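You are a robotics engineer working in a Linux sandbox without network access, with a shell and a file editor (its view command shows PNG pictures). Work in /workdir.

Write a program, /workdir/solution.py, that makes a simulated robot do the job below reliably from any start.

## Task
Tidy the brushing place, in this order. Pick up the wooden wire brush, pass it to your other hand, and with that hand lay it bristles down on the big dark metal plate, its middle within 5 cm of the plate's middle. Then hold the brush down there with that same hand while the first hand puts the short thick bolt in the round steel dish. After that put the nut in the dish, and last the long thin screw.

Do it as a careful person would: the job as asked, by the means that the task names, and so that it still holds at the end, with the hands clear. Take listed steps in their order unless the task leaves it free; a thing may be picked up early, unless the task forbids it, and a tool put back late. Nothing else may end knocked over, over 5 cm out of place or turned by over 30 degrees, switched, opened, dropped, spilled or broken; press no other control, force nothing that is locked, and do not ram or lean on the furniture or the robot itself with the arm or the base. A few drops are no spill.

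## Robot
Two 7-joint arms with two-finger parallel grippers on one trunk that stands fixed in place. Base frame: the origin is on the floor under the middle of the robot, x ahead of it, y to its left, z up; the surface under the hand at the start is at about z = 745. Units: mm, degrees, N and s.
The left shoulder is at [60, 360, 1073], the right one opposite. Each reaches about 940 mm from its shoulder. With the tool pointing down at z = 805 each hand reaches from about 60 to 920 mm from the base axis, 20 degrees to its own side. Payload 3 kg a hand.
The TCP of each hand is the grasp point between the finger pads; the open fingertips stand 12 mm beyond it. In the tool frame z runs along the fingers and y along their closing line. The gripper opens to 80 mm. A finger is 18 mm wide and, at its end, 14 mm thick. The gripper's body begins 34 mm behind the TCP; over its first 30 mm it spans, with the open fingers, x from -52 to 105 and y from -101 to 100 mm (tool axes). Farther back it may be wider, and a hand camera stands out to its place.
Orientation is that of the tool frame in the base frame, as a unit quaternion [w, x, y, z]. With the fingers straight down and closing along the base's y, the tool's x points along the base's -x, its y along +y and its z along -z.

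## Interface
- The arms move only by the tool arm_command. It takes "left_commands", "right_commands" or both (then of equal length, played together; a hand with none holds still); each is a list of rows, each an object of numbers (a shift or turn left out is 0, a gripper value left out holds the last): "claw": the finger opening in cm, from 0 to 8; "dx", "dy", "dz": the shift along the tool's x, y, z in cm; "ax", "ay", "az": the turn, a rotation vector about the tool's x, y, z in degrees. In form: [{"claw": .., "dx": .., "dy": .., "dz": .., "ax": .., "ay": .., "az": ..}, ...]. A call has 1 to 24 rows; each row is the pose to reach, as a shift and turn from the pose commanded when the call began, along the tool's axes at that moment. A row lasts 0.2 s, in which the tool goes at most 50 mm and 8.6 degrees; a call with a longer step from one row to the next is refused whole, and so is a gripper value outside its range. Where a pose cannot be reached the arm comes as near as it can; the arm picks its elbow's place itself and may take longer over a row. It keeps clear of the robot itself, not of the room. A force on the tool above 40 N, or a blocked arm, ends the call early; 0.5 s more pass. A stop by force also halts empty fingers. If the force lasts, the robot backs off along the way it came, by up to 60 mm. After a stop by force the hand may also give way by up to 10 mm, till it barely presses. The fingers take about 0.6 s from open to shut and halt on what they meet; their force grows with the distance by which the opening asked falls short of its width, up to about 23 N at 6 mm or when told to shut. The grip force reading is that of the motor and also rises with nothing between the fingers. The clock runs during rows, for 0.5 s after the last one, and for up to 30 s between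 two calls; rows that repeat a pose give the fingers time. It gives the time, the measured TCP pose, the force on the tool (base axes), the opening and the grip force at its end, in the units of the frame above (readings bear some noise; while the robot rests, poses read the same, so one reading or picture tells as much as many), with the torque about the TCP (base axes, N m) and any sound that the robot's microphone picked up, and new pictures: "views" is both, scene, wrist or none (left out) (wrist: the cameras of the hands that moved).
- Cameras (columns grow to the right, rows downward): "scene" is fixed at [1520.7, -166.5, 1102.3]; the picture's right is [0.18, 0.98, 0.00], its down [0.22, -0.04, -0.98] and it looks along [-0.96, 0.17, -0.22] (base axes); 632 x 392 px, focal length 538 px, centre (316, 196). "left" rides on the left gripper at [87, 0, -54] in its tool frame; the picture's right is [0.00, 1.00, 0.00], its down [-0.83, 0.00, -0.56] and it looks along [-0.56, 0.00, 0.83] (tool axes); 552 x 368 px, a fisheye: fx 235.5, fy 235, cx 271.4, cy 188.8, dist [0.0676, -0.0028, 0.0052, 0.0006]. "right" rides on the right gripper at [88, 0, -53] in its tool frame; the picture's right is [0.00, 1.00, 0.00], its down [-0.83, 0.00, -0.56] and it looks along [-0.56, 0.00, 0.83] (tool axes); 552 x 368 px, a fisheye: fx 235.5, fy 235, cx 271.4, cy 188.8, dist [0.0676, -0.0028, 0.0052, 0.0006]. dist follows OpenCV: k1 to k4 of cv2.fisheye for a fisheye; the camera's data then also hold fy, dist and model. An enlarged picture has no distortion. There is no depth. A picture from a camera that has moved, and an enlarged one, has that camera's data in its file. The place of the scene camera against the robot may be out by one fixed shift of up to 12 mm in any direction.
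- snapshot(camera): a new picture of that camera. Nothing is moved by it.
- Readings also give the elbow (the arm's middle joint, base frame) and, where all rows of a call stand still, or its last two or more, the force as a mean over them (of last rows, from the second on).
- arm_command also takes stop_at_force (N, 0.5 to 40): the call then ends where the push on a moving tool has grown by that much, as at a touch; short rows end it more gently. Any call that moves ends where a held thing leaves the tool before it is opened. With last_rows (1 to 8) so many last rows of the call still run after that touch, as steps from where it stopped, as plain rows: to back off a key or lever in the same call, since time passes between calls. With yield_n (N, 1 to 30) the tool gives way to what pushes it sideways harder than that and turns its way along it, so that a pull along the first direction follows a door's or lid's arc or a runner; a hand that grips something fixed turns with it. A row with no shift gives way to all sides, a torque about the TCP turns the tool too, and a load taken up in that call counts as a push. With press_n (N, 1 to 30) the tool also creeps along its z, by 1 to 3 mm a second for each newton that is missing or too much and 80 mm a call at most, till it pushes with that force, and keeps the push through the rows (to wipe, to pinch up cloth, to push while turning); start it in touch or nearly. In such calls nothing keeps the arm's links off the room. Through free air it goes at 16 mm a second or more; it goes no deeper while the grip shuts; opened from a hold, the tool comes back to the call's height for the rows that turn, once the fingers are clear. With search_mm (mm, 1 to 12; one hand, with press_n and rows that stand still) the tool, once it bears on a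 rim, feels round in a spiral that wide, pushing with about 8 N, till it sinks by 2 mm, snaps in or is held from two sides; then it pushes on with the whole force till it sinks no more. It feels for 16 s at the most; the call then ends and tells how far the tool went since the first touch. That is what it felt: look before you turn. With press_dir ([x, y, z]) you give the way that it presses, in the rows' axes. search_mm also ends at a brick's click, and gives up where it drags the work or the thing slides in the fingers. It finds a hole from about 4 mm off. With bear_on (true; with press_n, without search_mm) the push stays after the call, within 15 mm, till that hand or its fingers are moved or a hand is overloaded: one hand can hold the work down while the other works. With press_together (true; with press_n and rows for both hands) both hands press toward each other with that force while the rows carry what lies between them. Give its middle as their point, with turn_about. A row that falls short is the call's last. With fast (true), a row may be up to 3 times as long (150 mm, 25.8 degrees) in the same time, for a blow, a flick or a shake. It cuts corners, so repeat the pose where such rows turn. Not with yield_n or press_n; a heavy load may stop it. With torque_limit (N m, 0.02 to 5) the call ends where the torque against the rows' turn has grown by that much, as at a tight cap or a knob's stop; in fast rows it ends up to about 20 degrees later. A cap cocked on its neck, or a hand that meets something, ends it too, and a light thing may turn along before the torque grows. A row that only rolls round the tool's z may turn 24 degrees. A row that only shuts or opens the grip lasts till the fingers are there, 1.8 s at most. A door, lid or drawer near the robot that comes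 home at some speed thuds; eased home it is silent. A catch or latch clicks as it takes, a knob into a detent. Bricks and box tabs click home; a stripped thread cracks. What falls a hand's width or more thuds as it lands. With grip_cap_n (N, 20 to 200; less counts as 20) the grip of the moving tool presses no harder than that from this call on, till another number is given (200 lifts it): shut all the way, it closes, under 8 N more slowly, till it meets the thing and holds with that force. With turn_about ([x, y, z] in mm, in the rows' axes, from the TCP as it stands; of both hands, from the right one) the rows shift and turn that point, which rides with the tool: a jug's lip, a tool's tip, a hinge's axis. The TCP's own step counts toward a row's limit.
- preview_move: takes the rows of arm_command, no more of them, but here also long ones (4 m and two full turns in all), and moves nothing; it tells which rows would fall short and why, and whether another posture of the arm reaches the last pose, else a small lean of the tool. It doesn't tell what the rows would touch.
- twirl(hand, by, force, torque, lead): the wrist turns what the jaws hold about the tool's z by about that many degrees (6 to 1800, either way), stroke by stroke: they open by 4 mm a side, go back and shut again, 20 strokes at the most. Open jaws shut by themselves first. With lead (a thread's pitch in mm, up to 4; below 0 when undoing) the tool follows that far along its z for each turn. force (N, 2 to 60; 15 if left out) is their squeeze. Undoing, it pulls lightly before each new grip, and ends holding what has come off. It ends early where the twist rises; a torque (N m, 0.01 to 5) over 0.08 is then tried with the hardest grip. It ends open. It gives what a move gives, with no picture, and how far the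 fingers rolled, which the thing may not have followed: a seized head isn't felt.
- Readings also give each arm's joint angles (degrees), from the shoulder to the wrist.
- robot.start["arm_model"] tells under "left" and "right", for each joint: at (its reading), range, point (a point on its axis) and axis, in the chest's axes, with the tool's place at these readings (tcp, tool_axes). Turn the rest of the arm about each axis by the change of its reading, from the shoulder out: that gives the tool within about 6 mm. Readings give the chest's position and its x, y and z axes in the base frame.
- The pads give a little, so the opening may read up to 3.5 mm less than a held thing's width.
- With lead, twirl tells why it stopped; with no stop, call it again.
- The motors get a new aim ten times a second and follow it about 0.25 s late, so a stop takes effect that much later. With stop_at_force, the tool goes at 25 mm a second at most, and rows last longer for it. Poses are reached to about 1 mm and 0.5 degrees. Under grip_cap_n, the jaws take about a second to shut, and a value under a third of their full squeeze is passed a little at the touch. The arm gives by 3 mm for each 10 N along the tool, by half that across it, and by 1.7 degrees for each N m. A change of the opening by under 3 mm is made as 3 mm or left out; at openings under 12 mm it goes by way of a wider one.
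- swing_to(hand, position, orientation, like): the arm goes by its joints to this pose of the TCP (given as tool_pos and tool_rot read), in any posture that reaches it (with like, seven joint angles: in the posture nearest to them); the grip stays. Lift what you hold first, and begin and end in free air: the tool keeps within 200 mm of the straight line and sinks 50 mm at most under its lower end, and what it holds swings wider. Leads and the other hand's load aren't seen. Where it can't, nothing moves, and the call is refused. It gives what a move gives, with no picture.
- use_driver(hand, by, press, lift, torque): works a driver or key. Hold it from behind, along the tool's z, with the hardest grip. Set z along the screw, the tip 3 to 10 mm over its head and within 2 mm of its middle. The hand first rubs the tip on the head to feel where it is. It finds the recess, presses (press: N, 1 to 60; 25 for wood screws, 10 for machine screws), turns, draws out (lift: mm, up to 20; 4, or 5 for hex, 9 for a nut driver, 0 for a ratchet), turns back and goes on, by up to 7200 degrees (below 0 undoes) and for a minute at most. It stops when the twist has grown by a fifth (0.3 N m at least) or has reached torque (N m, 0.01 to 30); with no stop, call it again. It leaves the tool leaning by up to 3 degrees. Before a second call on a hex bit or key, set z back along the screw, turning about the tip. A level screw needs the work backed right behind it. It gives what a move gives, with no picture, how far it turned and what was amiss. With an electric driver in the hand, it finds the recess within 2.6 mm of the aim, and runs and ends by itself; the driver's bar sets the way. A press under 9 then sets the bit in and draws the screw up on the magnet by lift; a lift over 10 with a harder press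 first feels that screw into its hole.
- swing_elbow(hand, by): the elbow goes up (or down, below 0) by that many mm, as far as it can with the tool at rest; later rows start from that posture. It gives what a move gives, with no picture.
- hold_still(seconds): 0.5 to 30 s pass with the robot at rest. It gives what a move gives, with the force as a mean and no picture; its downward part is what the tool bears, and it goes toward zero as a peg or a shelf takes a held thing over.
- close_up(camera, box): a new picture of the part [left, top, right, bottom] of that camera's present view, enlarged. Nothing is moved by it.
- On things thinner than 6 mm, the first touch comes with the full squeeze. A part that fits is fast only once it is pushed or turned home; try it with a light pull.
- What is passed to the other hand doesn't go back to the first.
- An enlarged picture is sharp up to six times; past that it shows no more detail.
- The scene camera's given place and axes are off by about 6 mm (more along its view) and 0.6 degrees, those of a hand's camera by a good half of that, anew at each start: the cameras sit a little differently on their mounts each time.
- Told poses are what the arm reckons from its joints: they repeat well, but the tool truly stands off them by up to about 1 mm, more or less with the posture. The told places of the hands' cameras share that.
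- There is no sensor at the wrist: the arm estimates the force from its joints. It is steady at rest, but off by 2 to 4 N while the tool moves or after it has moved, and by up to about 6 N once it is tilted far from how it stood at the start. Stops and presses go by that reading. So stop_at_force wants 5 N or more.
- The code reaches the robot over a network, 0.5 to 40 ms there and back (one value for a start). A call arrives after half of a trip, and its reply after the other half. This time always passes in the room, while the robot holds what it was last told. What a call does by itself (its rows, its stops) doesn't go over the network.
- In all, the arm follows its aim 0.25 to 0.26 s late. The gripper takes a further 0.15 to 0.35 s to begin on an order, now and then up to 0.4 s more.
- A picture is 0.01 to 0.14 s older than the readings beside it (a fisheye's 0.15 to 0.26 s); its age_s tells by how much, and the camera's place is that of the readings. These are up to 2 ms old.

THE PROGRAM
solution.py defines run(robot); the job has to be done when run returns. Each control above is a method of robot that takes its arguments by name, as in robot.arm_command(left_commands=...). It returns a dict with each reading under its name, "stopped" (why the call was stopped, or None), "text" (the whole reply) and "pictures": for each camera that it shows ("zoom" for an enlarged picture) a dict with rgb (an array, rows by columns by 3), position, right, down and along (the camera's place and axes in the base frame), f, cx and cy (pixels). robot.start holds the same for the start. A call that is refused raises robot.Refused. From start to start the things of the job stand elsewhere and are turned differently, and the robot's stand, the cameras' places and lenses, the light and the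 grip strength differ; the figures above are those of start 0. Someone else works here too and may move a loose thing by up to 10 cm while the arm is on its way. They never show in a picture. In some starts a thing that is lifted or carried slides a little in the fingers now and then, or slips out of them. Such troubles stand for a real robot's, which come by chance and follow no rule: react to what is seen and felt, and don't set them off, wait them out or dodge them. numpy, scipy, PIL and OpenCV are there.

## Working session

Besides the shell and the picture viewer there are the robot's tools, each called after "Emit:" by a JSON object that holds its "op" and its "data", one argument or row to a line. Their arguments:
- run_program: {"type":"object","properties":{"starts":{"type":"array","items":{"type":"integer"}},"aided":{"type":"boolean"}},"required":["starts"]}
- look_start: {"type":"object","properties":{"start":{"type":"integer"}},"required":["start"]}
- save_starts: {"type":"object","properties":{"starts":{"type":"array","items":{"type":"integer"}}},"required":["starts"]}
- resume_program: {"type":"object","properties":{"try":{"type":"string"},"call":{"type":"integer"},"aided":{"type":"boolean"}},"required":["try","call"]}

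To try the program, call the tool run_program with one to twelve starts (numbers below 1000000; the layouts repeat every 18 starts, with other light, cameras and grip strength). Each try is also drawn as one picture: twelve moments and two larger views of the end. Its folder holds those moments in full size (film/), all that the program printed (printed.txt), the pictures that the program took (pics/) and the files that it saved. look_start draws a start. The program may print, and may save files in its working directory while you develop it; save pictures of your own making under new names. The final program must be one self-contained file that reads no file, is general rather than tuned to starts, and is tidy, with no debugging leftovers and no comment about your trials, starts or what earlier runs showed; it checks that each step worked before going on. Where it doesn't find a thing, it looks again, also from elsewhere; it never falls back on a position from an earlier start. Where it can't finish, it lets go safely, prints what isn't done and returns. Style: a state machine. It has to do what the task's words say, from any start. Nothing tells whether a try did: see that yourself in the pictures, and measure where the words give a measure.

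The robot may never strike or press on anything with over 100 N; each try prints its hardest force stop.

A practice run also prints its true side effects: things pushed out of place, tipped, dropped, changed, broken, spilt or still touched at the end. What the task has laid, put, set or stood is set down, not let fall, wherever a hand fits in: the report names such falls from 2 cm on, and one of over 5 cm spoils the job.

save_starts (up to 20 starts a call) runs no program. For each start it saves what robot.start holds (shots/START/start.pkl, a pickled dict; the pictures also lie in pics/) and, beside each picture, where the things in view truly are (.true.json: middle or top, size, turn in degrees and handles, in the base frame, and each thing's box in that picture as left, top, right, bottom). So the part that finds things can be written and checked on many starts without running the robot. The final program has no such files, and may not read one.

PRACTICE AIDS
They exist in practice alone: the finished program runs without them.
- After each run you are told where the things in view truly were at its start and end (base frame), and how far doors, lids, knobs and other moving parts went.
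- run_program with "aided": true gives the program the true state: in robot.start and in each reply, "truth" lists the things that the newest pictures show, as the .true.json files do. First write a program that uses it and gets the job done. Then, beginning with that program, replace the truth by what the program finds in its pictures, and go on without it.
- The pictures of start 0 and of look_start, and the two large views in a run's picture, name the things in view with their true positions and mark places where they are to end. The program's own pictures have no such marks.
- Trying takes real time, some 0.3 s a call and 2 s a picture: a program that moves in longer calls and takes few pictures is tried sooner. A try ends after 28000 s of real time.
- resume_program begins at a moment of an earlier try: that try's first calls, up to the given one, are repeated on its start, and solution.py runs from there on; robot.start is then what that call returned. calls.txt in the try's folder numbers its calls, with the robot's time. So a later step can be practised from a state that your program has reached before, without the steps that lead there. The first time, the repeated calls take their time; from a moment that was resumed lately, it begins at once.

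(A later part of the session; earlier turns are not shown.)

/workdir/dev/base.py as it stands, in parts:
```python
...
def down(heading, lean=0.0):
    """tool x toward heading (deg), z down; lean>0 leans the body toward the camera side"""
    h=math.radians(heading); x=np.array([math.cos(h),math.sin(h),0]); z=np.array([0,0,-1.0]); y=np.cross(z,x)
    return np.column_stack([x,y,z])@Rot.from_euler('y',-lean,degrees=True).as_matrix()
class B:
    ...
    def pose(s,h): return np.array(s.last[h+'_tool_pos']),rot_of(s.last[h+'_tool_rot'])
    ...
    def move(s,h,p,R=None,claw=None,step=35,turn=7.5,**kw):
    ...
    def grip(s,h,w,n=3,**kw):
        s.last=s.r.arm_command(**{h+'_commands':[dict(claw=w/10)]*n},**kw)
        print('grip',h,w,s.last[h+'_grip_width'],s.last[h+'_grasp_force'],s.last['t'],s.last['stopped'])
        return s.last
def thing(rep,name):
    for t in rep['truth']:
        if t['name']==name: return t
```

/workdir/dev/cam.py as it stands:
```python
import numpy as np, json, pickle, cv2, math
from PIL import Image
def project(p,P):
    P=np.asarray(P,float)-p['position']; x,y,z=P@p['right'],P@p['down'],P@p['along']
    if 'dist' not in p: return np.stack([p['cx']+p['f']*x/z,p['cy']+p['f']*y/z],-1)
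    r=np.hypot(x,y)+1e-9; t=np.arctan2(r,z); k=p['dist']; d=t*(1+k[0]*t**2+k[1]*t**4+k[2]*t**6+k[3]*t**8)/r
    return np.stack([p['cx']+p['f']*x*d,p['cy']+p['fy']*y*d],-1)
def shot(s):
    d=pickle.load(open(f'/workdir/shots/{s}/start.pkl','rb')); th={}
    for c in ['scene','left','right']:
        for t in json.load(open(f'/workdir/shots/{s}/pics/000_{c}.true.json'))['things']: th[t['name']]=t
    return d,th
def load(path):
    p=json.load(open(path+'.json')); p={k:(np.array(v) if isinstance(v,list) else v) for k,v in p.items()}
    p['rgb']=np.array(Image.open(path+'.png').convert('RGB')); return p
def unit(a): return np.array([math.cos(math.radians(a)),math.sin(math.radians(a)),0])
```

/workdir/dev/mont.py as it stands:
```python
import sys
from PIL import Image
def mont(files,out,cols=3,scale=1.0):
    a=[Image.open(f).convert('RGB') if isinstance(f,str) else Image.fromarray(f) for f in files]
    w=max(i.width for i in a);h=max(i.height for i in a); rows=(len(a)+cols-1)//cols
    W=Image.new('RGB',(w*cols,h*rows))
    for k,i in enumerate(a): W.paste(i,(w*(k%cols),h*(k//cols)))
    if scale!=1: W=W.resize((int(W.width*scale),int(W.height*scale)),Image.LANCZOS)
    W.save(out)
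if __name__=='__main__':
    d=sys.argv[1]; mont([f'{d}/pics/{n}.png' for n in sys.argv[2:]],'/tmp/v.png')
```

View /tmp/v.png

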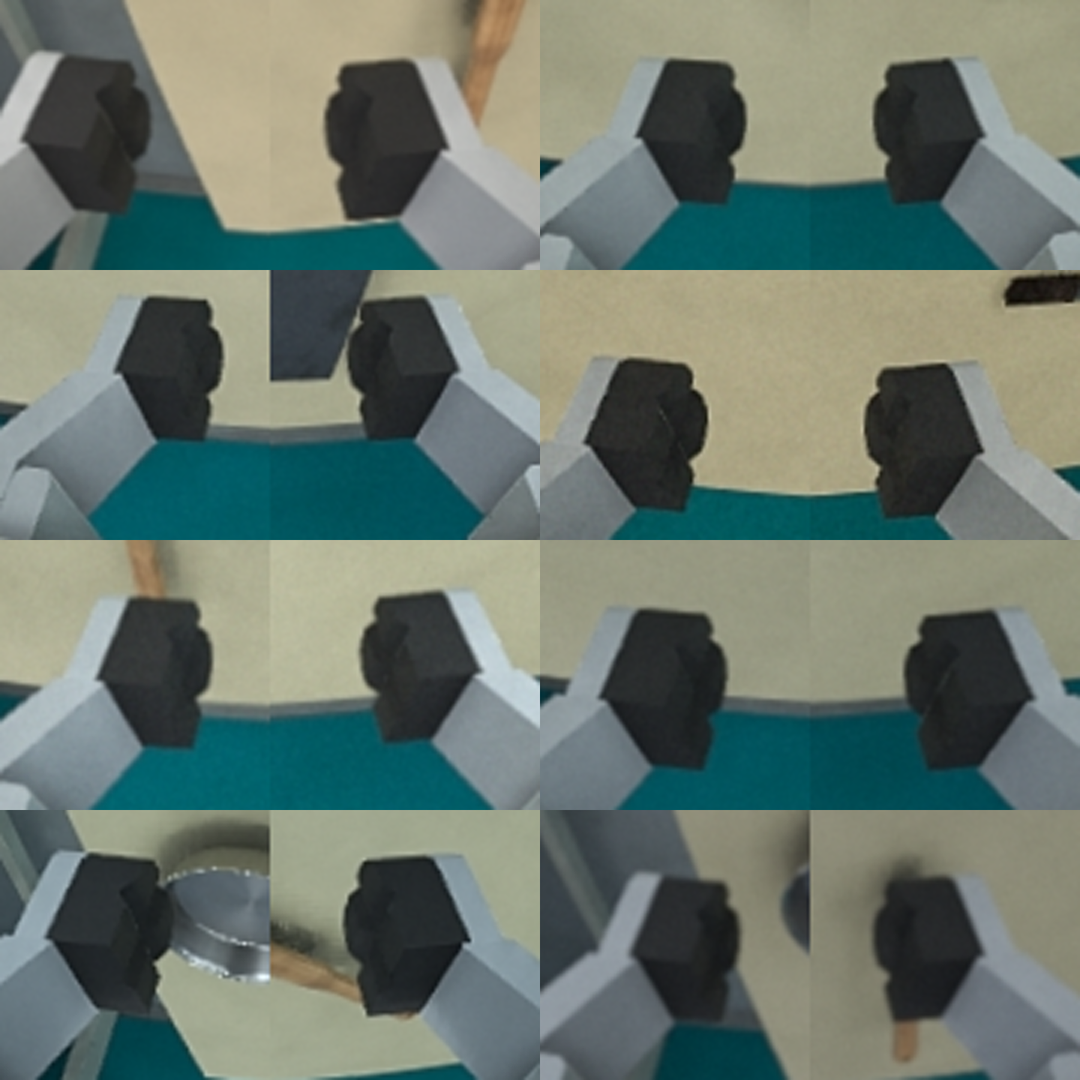

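```bash
cd /workdir/dev; cat > cal.py <<'E'
from cam import *
from scipy.spatial.transform import Rotation as Rot
from scipy import ndimage as ndi
np.set_printoptions(precision=2,suppress=True,linewidth=150)
def rot_of(q): return Rot.from_quat([q[1],q[2],q[3],q[0]]).as_matrix()
def rays(p,q):
    q=np.atleast_2d(q).astype(float); x=(q[:,0]-p['cx'])/p['f']; y=(q[:,1]-p['cy'])/p['fy']; d=np.hypot(x,y)+1e-9; t=d.copy(); k=p['dist']
    for _ in range(8): t=d/(1+k[0]*t**2+k[1]*t**4+k[2]*t**6+k[3]*t**8)
    s=np.sin(t)/d
    return np.outer(x*s,p['right'])+np.outer(y*s,p['down'])+np.outer(np.cos(t),p['along'])
def pads(p):
    v=cv2.GaussianBlur(p['rgb'].max(2).astype(np.float32),(0,0),0.7); out=[]
    for x0 in (120,325):
        w=v[230:330,x0:x0+100]; lo=np.percentile(w,6)
        m=ndi.binary_opening(w<lo*1.5+12,iterations=3); L,n=ndi.label(m)
        k=np.argmax(ndi.sum(m,L,range(1,n+1)))+1; yy,xx=np.nonzero(L==k)
        out.append((xx.mean()+x0,yy.mean()+230,len(xx),np.ptp(xx),np.ptp(yy)))
    return np.array(out)
def blob(p,P):
    q=project(p,P); x,y=q.round().astype(int)
    if not(70<x<480 and 14<y<235): return None
    g=p['rgb'].astype(float).mean(2)[y-13:y+14,x-13:x+14]; bg=np.median(g); w=np.clip(0.75-g/bg,0,1)
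    yy,xx=np.mgrid[-13:14,-13:14]
    if w.sum()<1 or (w[[0,-1]].sum()+w[:,[0,-1]].sum())>0: return None
    return np.array([x+(w*xx).sum()/w.sum(),y+(w*yy).sum()/w.sum()])
if __name__=='__main__':
  rows=[]
  for s in range(58):
    d,th=shot(s)
    for c in ['left','right']:
        p=d['pictures'][c]; R=rot_of(d[c+'_tool_rot']); T=np.array(d[c+'_tool_pos'])
        o=R.T@(p['position']-T); a=R.T@p['along']; pd=pads(p); r=rays(p,pd[:,:2])@R
        t=(0-o[0])/r[:,0]; X=o+r*t[:,None]
        e=None
        if 'steel nut' in th:
            P=np.array(th['steel nut']['centre']); q=blob(p,P)
            if q is not None: rr=rays(p,q)[0]; e=(p['position']+rr*(748.2-p['position'][2])/rr[2]-P)[:2]
        rows.append((s,c,o,a,pd,r,X,e,p,T,R))
        if s<10: print(s,c,o,a,round(p['f'],1),p['cx'],p['cy'],pd[:,2],X.ravel(),e)
  print('told pos sd',np.std([r[2] for r in rows],0),'mean',np.mean([r[2] for r in rows],0),'along sd',np.std([r[3] for r in rows],0))
  print('area',np.percentile([r[4][:,2] for r in rows],[0,2,10,50,90,98,100]))
  X=np.array([r[6].ravel() for r in rows]); print(np.median(X,0),X.std(0))
  E=np.array([r[7] for r in rows if r[7] is not None]); print(len(E),E.mean(0),E.std(0),np.abs(E).max(0))
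  pickle.dump(rows,open('/tmp/rows.pkl','wb'))
E
python3 cal.py
```

```text
0 left [ 86.8   -0.37 -52.9 ] [-0.56  0.    0.83] 235.5 271.4 188.8 [1447. 1426.] [  0.   -49.66   6.06   0.    44.     6.02] None
0 right [ 87.    1.2 -51.8] [-0.56 -0.    0.83] 235.5 271.4 188.8 [1615. 1569.] [  0.   -44.48   6.28   0.    54.08   6.86] None
1 left [ 86.4   -0.53 -52.77] [-0.56  0.    0.83] 235.5 271.4 188.8 [1470. 1553.] [  0.   -43.6   -0.53   0.    46.25   0.87] None
1 right [ 87.61   1.35 -52.1 ] [-0.56  0.    0.83] 235.5 271.4 188.8 [1824. 1558.] [  0.   -46.97   4.67   0.    47.67   6.31] None
2 left [ 85.89   0.09 -52.97] [-0.56  0.    0.83] 235.5 271.4 188.8 [1262. 1245.] [  0.   -42.23   3.07   0.    42.54   2.51] None
2 right [ 87.9  -0.6 -52.1] [-0.56  0.    0.83] 235.5 271.4 188.8 [1449. 1344.] [  0.   -42.61   1.3    0.    44.85   2.15] [2.25 0.33]
3 left [ 86.4   0.5 -52.9] [-0.56 -0.    0.83] 235.5 271.4 188.8 [1335. 1351.] [  0.   -43.     4.29   0.    43.18   4.25] None
3 right [ 86.8  -1.5 -52.3] [-0.56 -0.    0.83] 235.5 271.4 188.8 [1914. 1513.] [  0.   -51.94   0.38   0.    40.44   3.31] [-5.34 -5.05]
4 left [ 86.8  -0.5 -52.9] [-0.56  0.    0.83] 235.5 271.4 188.8 [1596. 1577.] [  0.   -47.66   3.32   0.    46.85   3.66] [-6.96 -6.93]
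4 right [ 86.6   1.5 -52.3] [-0.56 -0.    0.83] 235.5 271.4 188.8 [1723. 1461.] [  0.   -45.59   0.04   0.    45.18   3.4 ] [-0.93 -3.48]
5 left [ 86.4   0.2 -53. ] [-0.56  0.    0.83] 235.5 271.4 188.8 [1262. 1263.] [  0.   -41.82   3.73   0.    42.68   3.49] [4.33 2.97]
5 right [ 87.5  -1.2 -52.3] [-0.56 -0.    0.83] 235.5 271.4 188.8 [1777. 1648.] [  0.   -50.68   0.51   0.    45.91   1.8 ] [-5.82 -1.99]
6 left [ 86.2    0.07 -52.9 ] [-0.56 -0.    0.83] 235.5 271.4 188.8 [1465. 1642.] [  0.   -47.26   3.48   0.    44.7    5.38] [ 0.48 -3.62]
6 right [ 87.2    0.6  -52.33] [-0.56  0.    0.83] 235.5 271.4 188.8 [2014. 1271.] [  0.   -39.17  -3.57   0.    43.24   4.05] [ 3.05 -4.74]
7 left [ 86.2  -0.7 -53. ] [-0.56  0.    0.83] 235.5 271.4 188.8 [1451. 1502.] [  0.   -42.89  -0.42   0.    47.53  -0.09] None
7 right [ 87.7    1.1  -52.22] [-0.56 -0.    0.83] 235.5 271.4 188.8 [1916. 1728.] [  0.   -48.13  -1.84   0.    48.32  -0.56] [-3.16  0.48]
8 left [ 86.7   0.1 -53.1] [-0.56 -0.    0.83] 235.5 271.4 188.8 [1235. 1319.] [  0.   -40.91  10.11   0.    34.35  22.21] None
8 right [ 85.5   -0.1  -52.23] [-0.56  0.    0.83] 235.5 271.4 188.8 [1590. 1373.] [  0.   -41.28  -0.06   0.    45.94   1.27] [2.15 3.44]
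9 left [ 86.49   0.61 -52.87] [-0.56 -0.    0.83] 235.5 271.4 188.8 [1464. 1477.] [  0.   -41.68   3.9    0.    49.81   3.45] [-2.21  6.33]
9 right [ 87.1  -1.3 -52. ] [-0.56  0.    0.83] 235.5 271.4 188.8 [1877. 1499.] [  0.   -46.78  -0.06   0.    43.45   2.12] [-1.32 -0.23]
told pos sd [0.73 0.63 0.41] mean [ 86.67  -0.07 -52.61] along sd [0. 0. 0.]
area [1166.   1206.86 1293.2  1457.5  1870.7  2708.72 4391.  ]
[  0.   -44.99   2.53   0.    44.7    3.49] [0.   3.34 4.26 0.   2.96 3.77]
63 [-1.24 -0.77] [3.38 3.64] [8.84 8.2 ]
```

```bash
cd /workdir/dev; cat > cal2.py <<'E'
from cal import *
from scipy.optimize import minimize
rows=pickle.load(open('/tmp/rows.pkl','rb'))
def tool_cam(p,T,R,t=np.zeros(3)):
    q=dict(p); q['position']=R.T@(p['position']-T)+t
    for k in('right','down','along'): q[k]=R.T@p[k]
    return q
s,c,o,a,pd,r,X,e,p,T,R=[r for r in rows if r[0]==11 and r[1]=='left'][0]
# outline of the pad on the picture's left, read from the enlarged picture
Z=np.array([(617,359),(690,365),(693,390),(706,402),(707,437),(694,462),(694,484),(684,512),(636,508),(586,446)],float)
px=(Z-[540,270])/0.75/4+[125,235]-0.375
depth=np.array([9,9,3,3,-3,-3,-9,-9,-9,9.])
def back(cam):
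    r=rays(cam,px); return cam['position']+r*((depth-cam['position'][0])/r[:,0])[:,None]
def fit(cam,V):
    g=np.log(cv2.GaussianBlur(cam['rgb'].max(2).astype(np.float32),(0,0),1.0)+10)
    f=np.linspace(0.1,0.9,6)[:,None,None]; out=[]
    A=np.concatenate([V,V*[1,-1,1]]); Bv=np.concatenate([np.roll(V,-1,0),np.roll(V,-1,0)*[1,-1,1]]); sg=np.repeat([1,-1],len(V))[:,None]
    def cost(t,w):
        a,b=project(cam,A-t),project(cam,Bv-t); d=b-a; n=np.c_[d[:,1],-d[:,0]]*sg; L=np.linalg.norm(n,axis=1); n/=L[:,None]
        m=a+f*d; S=lambda q: ndi.map_coordinates(g,[q[...,1],q[...,0]],order=1)
        return -(np.clip(S(m+w*n)-S(m-w*n),-.6,.9)*L).sum()/L.sum()/6
    G=[np.array(t) for t in np.stack(np.meshgrid(*[np.arange(-12,13,3.)]*3),-1).reshape(-1,3)]
    t=min(G,key=lambda t:cost(t,4))
    for w in(3,1.5):
        r=minimize(cost,t,args=(w,),method='Nelder-Mead',options=dict(initial_simplex=t+np.vstack([np.zeros(3),np.eye(3)])*w/2,xatol=.05)); t=r.x
    return t,-r.fun
off=np.zeros(3)
for it in range(2):
    V=back(tool_cam(p,T,R,off))
    res=[fit(tool_cam(r[8],r[9],r[10]),V) for r in rows]; ts=np.array([x[0] for x in res]); sc=np.array([x[1] for x in res])
    print(ts.mean(0),ts.std(0),np.abs(ts).max(0),np.percentile(sc,[0,5,50,100]),res[[r[:2] for r in rows].index((11,'left'))]); off=off-ts.mean(0)
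print(repr(V.round(1)))
E0=[];E1=[]
for r,t in zip(rows,ts):
    if r[7] is None: continue
    pp=dict(r[8]); pp['position']=pp['position']+r[10]@t; P=np.array(shot(r[0])[1]['steel nut']['centre']); q=blob(r[8],P); rr=rays(pp,q)[0]
    E1.append((pp['position']+rr*(748.2-pp['position'][2])/rr[2]-P)[:2]); E0.append(r[7])
for E in(E0,E1): print(np.mean(E,0),np.std(E,0),np.abs(E).max(0))
E
time python3 cal2.py
```

```text
[ 2.45  0.25 -8.08] [2.97 2.36 3.38] [ 8.87  6.73 15.92] [0.33 0.59 0.7  0.84] (array([ 5.57,  3.48, -3.63]), np.float64(0.7220413255809922))
[ 0.36  0.21 -0.08] [2.94 2.33 3.38] [7.   6.62 9.47] [0.56 0.59 0.69 0.84] (array([3.32, 3.39, 4.29]), np.float64(0.7015104825104248))
array([[  9. , -49.7,  10. ],
       [  9. , -38.6,  10.1],
       [  3. , -40. ,  10.1],
       [  3. , -37.5,   8.3],
       [ -3. , -38.5,   6.3],
       [ -3. , -39.4,   2.1],
       [ -9. , -41.1,   1.6],
       [ -9. , -41.4,  -3. ],
       [ -9. , -48.8,  -3.3],
       [  9. , -48.8,  -4. ]])
[-1.24 -0.77] [3.38 3.64] [8.84 8.2 ]
[-1.29 -0.61] [1.59 1.69] [4.95 4.08]
real	0m21.666s
user	0m21.328s
sys	0m0.327s
```

```bash
cd /workdir/dev; cat > prof.py <<'E'
exec(open('cal2.py').read().split("off=np.zeros(3)")[0])
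from mont import mont
V=np.array([[9,-49.7,10],[9,-38.6,10.1],[3,-40,10.1],[3,-37.5,8.3],[-3,-38.5,6.3],[-3,-39.4,2.1],[-9,-41.1,1.6],[-9,-41.4,-3],[-9,-48.8,-3.3],[9,-48.8,-4]])
def ortho(p,c,u,z,hs,ht,res):
    s,t=np.meshgrid(np.arange(-hs,hs,res),np.arange(-ht,ht,res)); v=np.cross([0,0,1],u)
    P=np.array([c[0],c[1],z])+s[...,None]*u+t[...,None]*v; q=project(p,P).astype(np.float32)
    return cv2.remap(p['rgb'],q[...,0],q[...,1],cv2.INTER_CUBIC)
def corrected(run,name,hand):
    d,_=shot(int(run.split('start')[1])); p0=d['pictures'][hand]; R0=rot_of(d[hand+'_tool_rot']); t,_=fit(tool_cam(p0,np.array(d[hand+'_tool_pos']),R0),V)
    p=load(f'../runs/{run}/pics/{name}'); B=lambda p:np.c_[p['right'],p['down'],p['along']]
    R=B(p)@B(p0).T@R0; p['position']=p['position']+R@t; return p
ims=[]
for run,n,h,c,yaw,z in [('005_start4','023_left','left',(563,256),121,794),('005_start5','023_left','left',(565,346),119,794),('005_start8','023_left','left',(877,188),168,794),('005_start4','003_right','right',(845,-71),4,778),('005_start8','003_right','right',(583,-40),-11,778)]:
    p=corrected(run,n+'',h); o=ortho(p,c,unit(yaw),z,150,25,0.2); ims.append(o)
    f=np.log(cv2.GaussianBlur(o.astype(np.float32),(0,0),3)+4); w=f[...,0]-f[...,2]; bg=np.median(w[[5,-5]],axis=0); fg=w[125]
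    m=w>(np.median(fg[150:-150])+bg)/2
    print(run,n,[(s,round(m[:,int((s+150)*5)].sum()/10,1)) for s in [-128,-120,-105,-90,-75,-60,-45,-30,-20,-10,0,10,30,60,90,110,120,128]])
    on=np.nonzero(w[115:135].mean(0)>np.median(fg[150:-150])-0.2)[0]; print('  ends',on[0]/5-150,on[-1]/5-150, 'lateral',np.nonzero(m[:,900])[0].mean()/5-25)
p=corrected('005_start4','057_right','right'); o=[ortho(p,(839,-267),unit(0),z,90,90,0.3) for z in(759,787)]
for a,r in zip(o,(62,75)): cv2.circle(a,(300,300),int(r/0.3),(255,0,0),1)
W=np.vstack(ims[:1]+ims[3:]+[np.pad(np.hstack(o),((0,0),(0,300),(0,0)))]); Image.fromarray(W).resize((1000,900)).save('/tmp/v.png')
E
python3 prof.py | sed 's/np.float64//g'
```

```text
005_start4 023_left [(-128, (11.4)), (-120, (11.5)), (-105, (11.2)), (-90, (11.8)), (-75, (11.1)), (-60, (10.6)), (-45, (10.1)), (-30, (9.7)), (-20, (9.6)), (-10, (10.3)), (0, (12.4)), (10, (14.2)), (30, (14.9)), (60, (15.3)), (90, (14.9)), (110, (15.0)), (120, (14.7)), (128, (11.2))]
  ends -142.2 132.8 lateral 1.8000000000000007Traceback (most recent call last):
  File "/workdir/dev/prof.py", line 14, in <module>
    p=corrected(run,n+'',h); o=ortho(p,c,unit(yaw),z,150,25,0.2); ims.append(o)
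  File "/workdir/dev/prof.py", line 10, in corrected
    p=load(f'../runs/{run}/pics/{name}'); B=lambda p:np.c_[p['right'],p['down'],p['along']]
  File "/workdir/dev/cam.py", line 14, in load
    p=json.load(open(path+'.json')); p={k:(np.array(v) if isinstance(v,list) else v) for k,v in p.items()}
                ~~~~^^^^^^^^^^^^^^
FileNotFoundError: [Errno 2] No such file or directory: '../runs/005_start5/pics/023_left.json'
```

View /tmp/v.png

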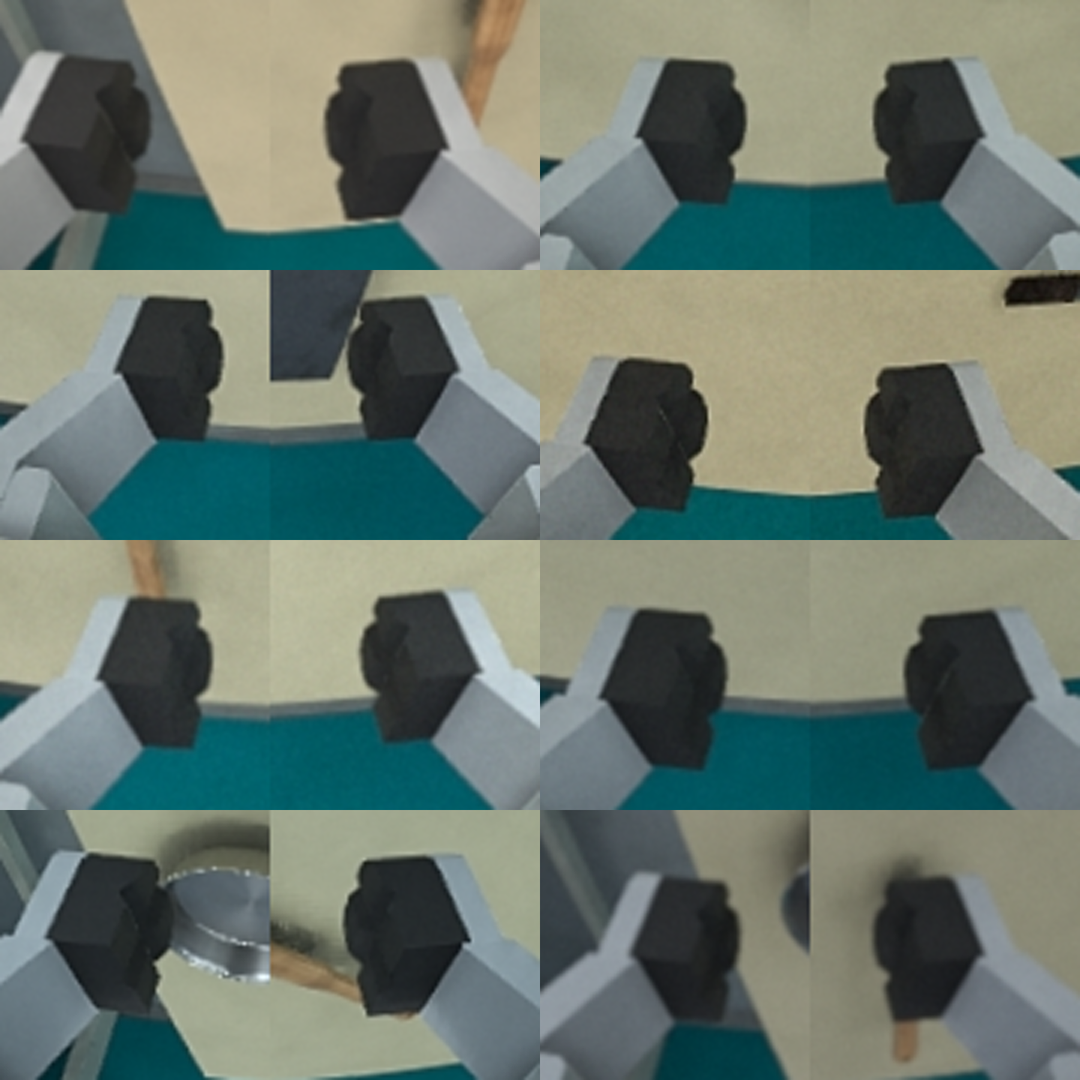

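```bash
cd /workdir; cat > dev/log.py <<'E'
_LOG=open('log.txt','w')
def print(*a): _LOG.write(' '.join(str(x) for x in a)+'\n'); _LOG.flush()
def unit(a): return np.array([math.cos(math.radians(a)),math.sin(math.radians(a)),0])
E
cat > dev/p4.py <<'E'
def run(robot):
    b=B(robot); keep={}
    b.move('left',[550,400,1050],down(180))
    t=thing(b.last,'wire brush'); c=np.array(t['centre']); c[2]=778; yaw=t['yaw']; u=unit(yaw); hd=180+yaw
    for s in [-90,0,90]:
        R=down(hd,-25); p=c+s*u+[0,0,260]-R@[87,0,-52]
        r=b.move('right',p,R,views='wrist'); z=robot.close_up(camera='right',box=[226,70,316,230])
        keep[s]=(r['pictures']['right'],z['pictures']['zoom'],b.pose('right'),thing(r,'wire brush'))
    pickle.dump(keep,open('keep.pkl','wb'))
    for s in [20,10,4,-2,-8,104,112,120,126,-76]:
        t=thing(b.last,'wire brush'); c=np.array(t['centre']); c[2]=778; yaw=t['yaw']; u=unit(yaw)
        g=c+s*u; hd=180+yaw
        b.move('right',g+[0,0,50],down(hd),claw=50)
        b.move('right',g,step=15)
        r=b.grip('right',0,n=6,grip_cap_n=20); w=r['right_grip_width']
        b.move('right',g+[0,0,45],step=15)
        t1=thing(b.last,'wire brush')
        for k in range(2):
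            b.move('right',g+[0,0,45]+60*u,down(hd+20),step=25); b.move('right',g+[0,0,45],down(hd),step=25)
        t2=thing(b.last,'wire brush')
        print('RES',s,w,r['right_grasp_force'],t1['tilt'],t1['centre'],t2['tilt'],t2['centre'],t2['handles'])
        b.move('right',g,step=10)
        b.grip('right',50)
        b.move('right',g+[0,0,50])
E
cat dev/base.py dev/log.py dev/p4.py > solution.py
```

```text
(no output)
```

Emit:
{"op": "run_program", "data": {
  "starts": [17],
  "aided": true
}}

```text
start 17: the program ran to its end; ended at 152 s after 117 calls; force stops 0; side effects: none; picture: runs/008_start17/film.png
truly, at the start (base frame, mm): wire brush middle [550.0, -100.0, 765.0], turned -1.0 degrees; cast plate middle [504.0, 215.0, 753.0], turned -100.0 degrees; short bolt middle [622.0, -220.0, 750.0], turned -90.0 degrees; steel parts dish middle [800.0, -226.0, 766.0], turned -169.0 degrees; steel nut middle [709.0, -458.0, 748.0], turned 29.0 degrees; 75 mm screw middle [538.0, -280.0, 749.0], turned -90.0 degrees
truly, at the end (base frame, mm): wire brush middle [574.0, -85.0, 765.0], turned 14.0 degrees; cast plate middle [504.0, 215.0, 753.0], turned -100.0 degrees; short bolt middle [622.0, -220.0, 750.0], turned -90.0 degrees; steel parts dish middle [800.0, -226.0, 766.0], turned -169.0 degrees; steel nut middle [709.0, -458.0, 748.0], turned 29.0 degrees; 75 mm screw middle [538.0, -280.0, 749.0], turned -90.0 degrees; grease brush middle [850.0, 380.0, 753.0], turned -90.0 degrees
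```

```bash
cd /workdir/dev; grep RES ../runs/008_start17/log.txt; cat > prof.py <<'E'
exec(open('cal2.py').read().split("off=np.zeros(3)")[0])
V=np.array([[9,-49.7,10],[9,-38.6,10.1],[3,-40,10.1],[3,-37.5,8.3],[-3,-38.5,6.3],[-3,-39.4,2.1],[-9,-41.1,1.6],[-9,-41.4,-3],[-9,-48.8,-3.3],[9,-48.8,-4]])
def ortho(p,c,u,z,hs,ht,res):
    s,t=np.meshgrid(np.arange(-hs,hs,res),np.arange(-ht,ht,res)); v=np.cross([0,0,1],u)
    P=np.array([c[0],c[1],z])+s[...,None]*u+t[...,None]*v; q=project(p,P).astype(np.float32)
    return cv2.remap(p['rgb'],q[...,0],q[...,1],cv2.INTER_CUBIC)
K=pickle.load(open('../runs/008_start17/keep.pkl','rb')); ims=[]
for s,(p,z,(T,R),th) in K.items():
    t,sc=fit(tool_cam(p,T,R),V); print(t,sc); z['position']=z['position']+R@t
    o=ortho(z,th['centre'],unit(th['yaw']),778,150,25,0.2); ims.append(o)
    f=np.log(cv2.GaussianBlur(o.astype(np.float32),(0,0),2)+4); w=f[...,0]-f[...,2]; bg=np.median(w[5][o[5].sum(1)>50]); m=w>bg+0.15
    print([(k,round(float(m[:,int((k+150)*5)].sum()/10),1)) for k in [-131,-128,-124,-120,-105,-90,-75,-60,-45,-30,-20,-15,-10,-5,0,5,10,30,60,90,110,115,120,124,128,131] if abs(k-s)<70])
    on=np.nonzero(m[110:140].mean(0)>.3)[0]; print('  ends',on[0]/5-150,on[-1]/5-150, 'lateral',np.nonzero(m[:,(s+150)*5])[0].mean()/5-25)
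d,_=shot(4); p0=d['pictures']['right']; R0=rot_of(d['right_tool_rot']); t,_=fit(tool_cam(p0,np.array(d['right_tool_pos']),R0),V)
p=load('../runs/005_start4/pics/057_right'); B=lambda p:np.c_[p['right'],p['down'],p['along']]; p['position']=p['position']+B(p)@B(p0).T@R0@t
o=[ortho(p,(839,-267),unit(0),z,90,90,0.3) for z in(759,787)]
for a,r in zip(o,(62,75)): cv2.circle(a,(300,300),int(r/0.3),(255,0,0),1)
W=np.vstack(ims+[np.pad(np.hstack(o),((0,0),(0,300),(0,0)))]); Image.fromarray(W).resize((1000,900)).save('/tmp/v.png')
E
python3 prof.py
```

```text
RES 20 29.9 21.0 0 [549.0, -100.0, 810.0] 0 [549.0, -101.0, 810.0] [[473.0, -99.0, 822.0]]
RES 10 29.9 21.3 0 [549.0, -101.0, 810.0] 2 [549.0, -101.0, 810.0] [[474.0, -100.0, 826.0]]
RES 4 29.4 20.7 0 [549.0, -101.0, 810.0] 2 [553.0, -100.0, 809.0] [[478.0, -100.0, 825.0]]
RES -2 28.1 20.4 0 [554.0, -100.0, 809.0] 0 [554.0, -100.0, 810.0] [[478.0, -100.0, 823.0]]
RES -8 26.3 21.3 0 [554.0, -100.0, 810.0] 4 [558.0, -102.0, 809.0] [[483.0, -103.0, 828.0]]
RES 104 29.6 21.0 0 [571.0, -111.0, 765.0] 0 [571.0, -112.0, 765.0] [[497.0, -128.0, 778.0]]
RES 112 29.9 21.2 0 [576.0, -87.0, 765.0] 0 [576.0, -87.0, 765.0] [[502.0, -105.0, 778.0]]
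RES 120 29.9 20.8 0 [578.0, -87.0, 810.0] 1 [577.0, -87.0, 807.0] [[503.0, -106.0, 818.0]]
RES 126 29.4 21.1 17 [584.0, -84.0, 776.0] 17 [583.0, -85.0, 776.0] [[509.0, -104.0, 766.0]]
RES -76 21.1 21.2 13 [570.0, -86.0, 793.0] 12 [570.0, -88.0, 793.0] [[501.0, -106.0, 822.0]]
[ 1.18 -1.25  3.05] 0.6657629444633271
[(-131, 10.6), (-128, 9.2), (-124, 7.9), (-120, 11.7), (-105, 11.3), (-90, 11.1), (-75, 10.6), (-60, 10.1), (-45, 9.7), (-30, 9.3)]
  ends -137.8 -1.8000000000000114 lateral 1.3999999999999986
[ 0.82 -1.19  2.83] 0.701384175810599
[(-60, 10.1), (-45, 9.7), (-30, 9.4), (-20, 9.3), (-15, 9.3), (-10, 9.9), (-5, 10.7), (0, 12.2), (5, 13.6), (10, 14.3), (30, 15.0), (60, 15.0)]
  ends -92.8 90.0 lateral 1.8999999999999986
[ 1.3  -1.5   2.83] 0.6911757135565634
[(30, 15.0), (60, 15.2), (90, 15.1), (110, 15.0), (115, 14.3), (120, 14.5), (124, 13.2), (128, 10.5), (131, 6.3)]
  ends -5.599999999999994 132.2 lateral 1.3999999999999986
```

View /tmp/v.png

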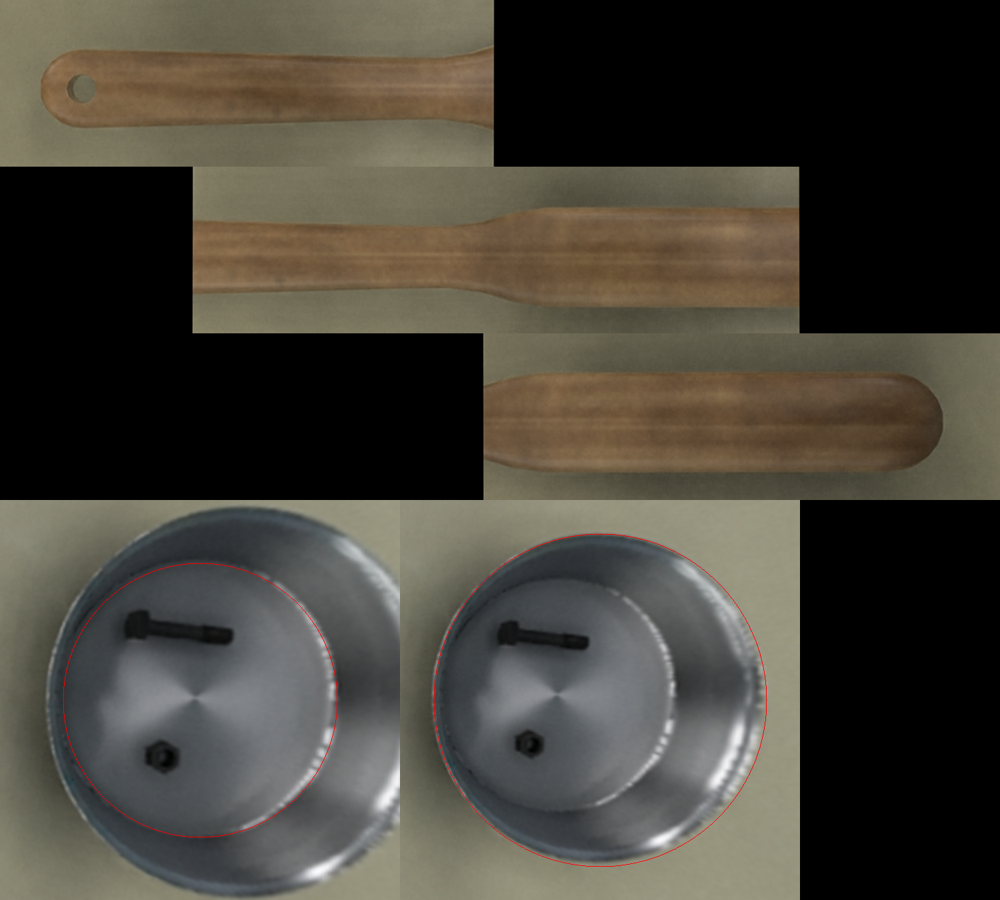

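```bash
cd /workdir; grep -v "^grip right 50" runs/008_start17/log.txt | cut -c1-220 | sed -n 8,24p; sed -n 60,78p runs/008_start17/calls.txt | tr '\n' ';'
```

```text
RES -2 28.1 20.4 0 [554.0, -100.0, 809.0] 0 [554.0, -100.0, 810.0] [[478.0, -100.0, 823.0]]
grip right 0 26.3 21.3 68.7 None
RES -8 26.3 21.3 0 [554.0, -100.0, 810.0] 4 [558.0, -102.0, 809.0] [[483.0, -103.0, 828.0]]
grip right 0 29.6 21.0 83.6 None
move right [661.  -97.2 823. ] err [-0.3 -0.   0.5] 0.1 stopped in row 3 (right hand): the held thing left the tool; the commanded pose is now the measured one F [-1.2, 2.0, -2.2] T [-0.32, -0.13, -0.05] w 0.0 [13.1, 38.
RES 104 29.6 21.0 0 [571.0, -111.0, 765.0] 0 [571.0, -112.0, 765.0] [[497.0, -128.0, 778.0]]
move right [661.  -97.2 778. ] err [ 4.1  3.  15.3] 0.7 None F [-1.3, -0.1, 28.4] T [-0.05, 0.36, 0.23] w 0.0 [14.3, 42.3, 10.0, 100.8, -11.0, 37.0, 29.6]
move right [661.  -97.2 828. ] err [ -5.2  -2.1 -15.3] 0.8 None F [-1.1, 1.5, -1.2] T [-0.15, 0.06, 0.17] w 49.9 [14.0, 38.6, 10.2, 103.7, -10.6, 38.3, 29.5]
grip right 0 29.9 21.2 98.2 None
move right [682.7 -60.9 823. ] err [-0.1  0.3 -3.5] 0.2 stopped in row 4 (right hand): the held thing left the tool; the commanded pose is now the measured one F [-0.7, 2.3, -1.8] T [-0.17, 0.12, -0.01] w 0.0 [14.6, 44.3
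RES 112 29.9 21.2 0 [576.0, -87.0, 765.0] 0 [576.0, -87.0, 765.0] [[502.0, -105.0, 778.0]]
move right [682.7 -60.9 778. ] err [ 2.2  0.6 15.2] 0.3 None F [-7.0, -4.2, 27.6] T [-0.2, 0.16, 0.18] w 0.0 [15.7, 47.4, 11.4, 91.4, -12.7, 42.0, 19.1]
move right [682.7 -60.9 828. ] err [ -1.7  -0.9 -16. ] 0.0 None F [-0.4, 2.2, -1.3] T [-0.14, 0.05, 0.01] w 49.7 [15.4, 44.4, 11.8, 93.5, -12.2, 42.8, 19.0]
grip right 0 29.9 20.8 113.1 None
RES 120 29.9 20.8 0 [578.0, -87.0, 810.0] 1 [577.0, -87.0, 807.0] [[503.0, -106.0, 818.0]]
grip right 0 29.4 21.1 127.0 None
RES 126 29.4 21.1 17 [584.0, -84.0, 776.0] 17 [583.0, -85.0, 776.0] [[509.0, -104.0, 766.0]]
60 76.3 s arm_command;61 77.8 s arm_command;62 78.7 s arm_command;63 80.0 s arm_command;64 81.5 s arm_command;65 83.6 s arm_command;66 85.0 s arm_command;67 86.1 s arm_command;68 87.2 s arm_command;69 88.3 s arm_command;70 89.4 s arm_command;71 90.9 s arm_command;72 93.0 s arm_command;73 93.9 s arm_command;74 94.8 s arm_command;75 96.1 s arm_command;76 98.2 s arm_command;77 99.4 s arm_command;78 100.5 s arm_command;
```

```bash
cd /workdir; cat > dev/p5.py <<'E'
def run(robot):
    b=B(robot)
    b.move('left',[550,400,1050],down(180))
    for s in [100,55,10]*5:
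        for k in range(2):
            t=thing(b.last,'wire brush'); c=np.array(t['centre']); c[2]+=13; yaw=t['yaw']; u=unit(yaw)
            if t['tilt']>5: print('RES toppled',t); return
            g=c+s*u; hd=180+yaw if abs(yaw)<90 else yaw%360
            b.move('right',g+[0,0,50],down(hd,10),claw=56)
        b.move('right',g,step=15)
        r=b.grip('right',0); w=r['right_grip_width']; t0=r['t']; ev=[]
        for p,h in [(g+[0,0,45],hd),(g+[0,0,45]+90*u,hd+20),(g+[0,0,45],hd)]:
            r=b.move('right',p,down(h,10),step=20); t=thing(r,'wire brush'); P,R=b.pose('right')
            ev.append((round(r['t']-t0,1),((np.array(t['centre'])-P)@down(h)).round().astype(int).tolist(),t['tilt']))
            if r['right_grip_width']<10: ev.append('DROP'); break
        else: b.move('right',g,step=10,stop_at_force=8)
        print('RES',s,w,round(t0),ev)
        b.grip('right',56)
        b.move('right',b.pose('right')[0]+[0,0,50])
E
cat dev/base.py dev/log.py dev/p5.py > solution.py
```

```text
(no output)
```

Emit:
{"op": "run_program", "data": {
  "starts": [17,2,7,14],
  "aided": true
}}

```text
start 17: the program ran to its end; ended at 145 s after 106 calls; force stops 0; side effects: none; picture: runs/009_start17/film.png
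truly, at the start (base frame, mm): wire brush middle [550.0, -100.0, 765.0], turned -1.0 degrees; cast plate middle [504.0, 215.0, 753.0], turned -100.0 degrees; short bolt middle [622.0, -220.0, 750.0], turned -90.0 degrees; steel parts dish middle [800.0, -226.0, 766.0], turned -169.0 degrees; steel nut middle [709.0, -458.0, 748.0], turned 29.0 degrees; 75 mm screw middle [538.0, -280.0, 749.0], turned -90.0 degrees
truly, at the end (base frame, mm): wire brush middle [540.0, -134.0, 759.0], turned -6.0 degrees; cast plate middle [504.0, 215.0, 753.0], turned -100.0 degrees; short bolt middle [622.0, -220.0, 750.0], turned -90.0 degrees; steel parts dish middle [800.0, -226.0, 766.0], turned -169.0 degrees; steel nut middle [709.0, -458.0, 748.0], turned 29.0 degrees; 75 mm screw middle [538.0, -280.0, 749.0], turned -90.0 degrees; grease brush middle [850.0, 380.0, 753.0], turned -90.0 degrees

start 2: the program ran to its end; ended at 188 s after 135 calls; force stops 0; side effects: none; picture: runs/009_start2/film.png
truly, at the start (base frame, mm): wire brush middle [657.0, -95.0, 765.0], turned -168.0 degrees; cast plate middle [523.0, 215.0, 753.0], turned 76.0 degrees; short bolt middle [622.0, -170.0, 750.0], turned -90.0 degrees; steel parts dish middle [907.0, -194.0, 766.0], turned 112.0 degrees; steel nut middle [417.0, -296.0, 748.0], turned -95.0 degrees; 75 mm screw middle [538.0, -230.0, 749.0], turned -90.0 degrees
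truly, at the end (base frame, mm): wire brush middle [659.0, -113.0, 759.0], turned -175.0 degrees; cast plate middle [523.0, 215.0, 753.0], turned 76.0 degrees; short bolt middle [622.0, -170.0, 750.0], turned -90.0 degrees; steel parts dish middle [907.0, -194.0, 766.0], turned 112.0 degrees; steel nut middle [417.0, -296.0, 748.0], turned -95.0 degrees; 75 mm screw middle [538.0, -230.0, 749.0], turned -90.0 degrees; grease brush middle [850.0, 430.0, 753.0], turned -90.0 degrees

start 7: the program ran to its end; ended at 209 s after 151 calls; force stops 0; side effects: none; picture: runs/009_start7/film.png
truly, at the start (base frame, mm): wire brush middle [569.0, -154.0, 765.0], turned -10.0 degrees; cast plate middle [518.0, 208.0, 753.0], turned 88.0 degrees; short bolt middle [622.0, -220.0, 750.0], turned -90.0 degrees; steel parts dish middle [862.0, -460.0, 766.0], turned -169.0 degrees; steel nut middle [619.0, -418.0, 748.0], turned 169.0 degrees; 75 mm screw middle [538.0, -280.0, 749.0], turned -90.0 degrees
truly, at the end (base frame, mm): wire brush middle [572.0, -145.0, 765.0], turned -5.0 degrees; cast plate middle [518.0, 208.0, 753.0], turned 88.0 degrees; short bolt middle [622.0, -220.0, 750.0], turned -90.0 degrees; steel parts dish middle [862.0, -460.0, 766.0], turned -169.0 degrees; steel nut middle [619.0, -418.0, 748.0], turned 169.0 degrees; 75 mm screw middle [538.0, -280.0, 749.0], turned -90.0 degrees; grease brush middle [850.0, 380.0, 753.0], turned -90.0 degrees

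start 14: the program ran to its end; ended at 209 s after 151 calls; force stops 0; side effects: none; picture: runs/009_start14/film.png
truly, at the start (base frame, mm): wire brush middle [626.0, -87.0, 765.0], turned 166.0 degrees; cast plate middle [615.0, 298.0, 753.0], turned -120.0 degrees; short bolt middle [672.0, -170.0, 750.0], turned -90.0 degrees; steel parts dish middle [673.0, -406.0, 766.0], turned 103.0 degrees; steel nut middle [540.0, -431.0, 748.0], turned 94.0 degrees; 75 mm screw middle [588.0, -230.0, 749.0], turned -90.0 degrees
truly, at the end (base frame, mm): wire brush middle [627.0, -87.0, 765.0], turned 166.0 degrees; cast plate middle [615.0, 298.0, 753.0], turned -120.0 degrees; short bolt middle [672.0, -170.0, 750.0], turned -90.0 degrees; steel parts dish middle [673.0, -406.0, 766.0], turned 103.0 degrees; steel nut middle [540.0, -431.0, 748.0], turned 94.0 degrees; 75 mm screw middle [588.0, -230.0, 749.0], turned -90.0 degrees
```

```bash
cd /workdir; for s in 17 2 7 14; do echo == $s; grep RES runs/009_start$s/log.txt | cut -c5-150 | tr -d ' '| sed 's/^/ /' | awk '{printf "%s\n",$0}' | head -15; done | cut -c1-130; python3 dev/mont.py runs/009_start17 000_scene; cp runs/009_start17/film/11* /tmp/v.png
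```

```text
== 17
 10028.610[(0.8,[101,-5,44],0),'DROP']
 5529.618[(1.1,[56,-1,13],0),(2.6,[57,0,13],0),(4.3,[56,-1,13],0)]
 1029.932[(1.2,[11,0,14],1),(2.7,[11,0,13],0),(4.3,[11,0,13],0)]
 10029.645[(1.2,[100,1,12],1),(2.7,[101,0,13],0),(4.2,[100,0,12],0)]
 5529.659[(1.1,[54,-1,13],0),(2.6,[55,-1,12],0),(4.1,[55,-1,13],0)]
 1029.672[(1.2,[10,-1,13],0),(2.7,[9,0,13],1),(4.2,[10,-1,13],0)]
 10029.686[(1.1,[99,1,12],0),(2.8,[100,1,12],1),(4.4,[99,1,12],0)]
 5529.9100[(1.1,[55,0,13],0),(2.6,[55,0,13],1),(4.1,[56,0,13],0)]
 1029.9113[(1.1,[10,0,12],0),(2.6,[10,-1,12],0),(4.1,[10,0,12],0)]
 10029.6127[(1.1,[100,0,12],0),(2.6,[100,0,11],1),(4.1,[99,0,17],2)]
 5529.6140[(1.2,[49,41,64],83),(2.7,[117,86,64],83),'DROP']
 toppled{'name':'wirebrush','centre':[540.0,-134.0,759.0],'size':[266.0,30.0,40.0],'yaw':-6.0,'tilt':83,'foot_top_z':[742.0,777.0
== 2
 10029.49[(1.1,[-101,-1,13],0),(2.7,[-101,-1,12],0),(4.2,[-101,0,13],1)]
 5529.423[(1.1,[-55,0,12],1),(2.7,[-55,0,12],0),(4.3,[-55,0,12],0)]
 1029.837[(1.1,[-11,0,12],1),(2.8,[-11,1,13],0),(4.4,[-11,0,13],0)]
 10029.451[(1.1,[-100,0,13],0),(2.6,[-100,1,12],1),(4.2,[-99,1,19],3)]
 5529.465[(1.2,[-55,-1,14],1),(2.8,[-54,0,13],0),(4.3,[-54,0,13],0)]
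 1029.479[(1.2,[-11,1,13],1),(2.7,[-10,0,12],0),(4.2,[-11,0,11],3)]
 10029.493[(1.2,[-101,-2,13],1),(2.7,[-101,-1,12],1),(4.2,[-101,-1,12],0)]
 5529.4106[(1.1,[-55,0,13],1),(2.7,[-56,0,13],1),(4.3,[-55,-1,13],0)]
 1029.8120[(1.1,[-10,0,13],1),(2.8,[-9,0,14],1),(4.3,[-9,0,13],0)]
 10029.4134[(1.2,[-99,0,12],1),(2.7,[-99,-1,12],1),(4.2,[-99,-1,12],0)]
 5529.4147[(1.2,[-56,-1,16],2),(2.7,[-56,0,16],2),(4.3,[-55,0,16],2)]
 1029.4162[(1.1,[-11,0,12],1),(2.6,[-10,0,12],0),(4.4,[-8,1,58],0)]
 10029.4176[(1.1,[-91,4,58],0),'DROP']
 5529.4184[(1.2,[-59,-22,64],83),'DROP']
 toppled{'name':'wirebrush','centre':[659.0,-113.0,759.0],'size':[266.0,30.0,40.0],'yaw':-175.0,'tilt':83,'foot_top_z':[742.0,777
== 7
 10029.610[(1.1,[100,0,13],0),(2.6,[101,0,12],1),(4.1,[100,0,13],0)]
 5529.623[(1.2,[54,0,12],1),(2.7,[54,1,13],0),(4.2,[54,1,14],0)]
 1029.637[(1.2,[11,0,12],1),(2.7,[10,1,12],1),(4.2,[11,1,12],0)]
 10029.651[(1.1,[100,0,13],0),(2.6,[99,0,13],0),(4.2,[100,-1,13],0)]
 5529.664[(1.1,[55,0,13],0),(2.7,[54,0,13],0),(4.3,[55,1,13],0)]
 1029.678[(1.1,[11,1,13],1),(2.6,[10,1,13],1),(4.2,[11,1,13],0)]
 10029.692[(1.2,[100,0,12],0),(2.7,[100,1,13],0),(4.2,[100,-1,12],0)]
 5529.6105[(1.1,[54,0,13],0),(2.7,[54,1,13],0),(4.2,[54,0,13],0)]
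 1029.6119[(1.2,[11,1,13],0),(2.7,[10,1,14],1),(4.2,[11,1,13],1)]
 10029.6132[(1.2,[100,0,12],0),(2.7,[100,0,12],0),(4.4,[101,0,13],0)]
 5529.4146[(1.2,[55,1,13],0),(2.7,[55,1,13],0),(4.2,[55,1,13],0)]
 1029.4159[(1.1,[10,1,13],0),(2.7,[10,1,13],0),(4.3,[10,1,13],0)]
 10029.6173[(1.1,[100,-1,14],1),(2.7,[100,-1,13],0),(4.2,[100,0,13],1)]
 5529.4186[(1.2,[55,1,14],0),(2.7,[55,2,14],0),(4.3,[55,0,14],0)]
 1029.6200[(1.1,[10,1,12],0),(2.6,[9,1,12],0),(4.2,[9,1,12],0)]
== 14
 10029.610[(1.1,[-100,0,12],0),(2.6,[-100,0,13],0),(4.2,[-100,1,12],0)]
 5529.624[(1.1,[-56,0,14],1),(2.6,[-56,0,13],0),(4.3,[-55,-1,14],1)]
 1029.638[(1.2,[-10,1,12],0),(2.7,[-10,0,12],0),(4.2,[-10,0,12],0)]
 10029.652[(1.1,[-99,1,11],0),(2.6,[-99,1,12],0),(4.2,[-99,0,12],0)]
 5529.665[(1.1,[-56,-1,13],1),(2.7,[-56,0,13],1),(4.2,[-55,-1,13],0)]
 1029.679[(1.1,[-10,0,12],0),(2.7,[-10,0,12],0),(4.2,[-10,0,12],0)]
 10029.692[(1.1,[-99,-1,12],0),(2.6,[-100,-2,12],1),(4.3,[-100,0,12],0)]
 5529.6106[(1.1,[-54,0,13],0),(2.6,[-55,0,12],0),(4.1,[-55,1,13],0)]
 1029.6119[(1.1,[-10,0,13],0),(2.6,[-10,0,13],0),(4.1,[-10,0,13],0)]
 10029.6133[(1.1,[-99,0,13],0),(2.6,[-100,1,14],0),(4.2,[-100,0,13],0)]
 5529.6146[(1.1,[-55,0,13],1),(2.6,[-55,0,12],0),(4.4,[-55,1,13],0)]
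 1029.6160[(1.2,[-11,0,14],0),(2.7,[-11,0,13],0),(4.2,[-11,0,13],1)]
 10029.6174[(1.1,[-100,-2,13],0),(2.6,[-100,-1,13],0),(4.1,[-100,-1,14],1)]
 5529.6187[(1.1,[-57,0,13],0),(2.6,[-57,0,13],0),(4.1,[-57,0,13],0)]
 1029.6200[(1.1,[-10,0,12],0),(2.6,[-10,0,12],1),(4.1,[-10,0,12],0)]
```

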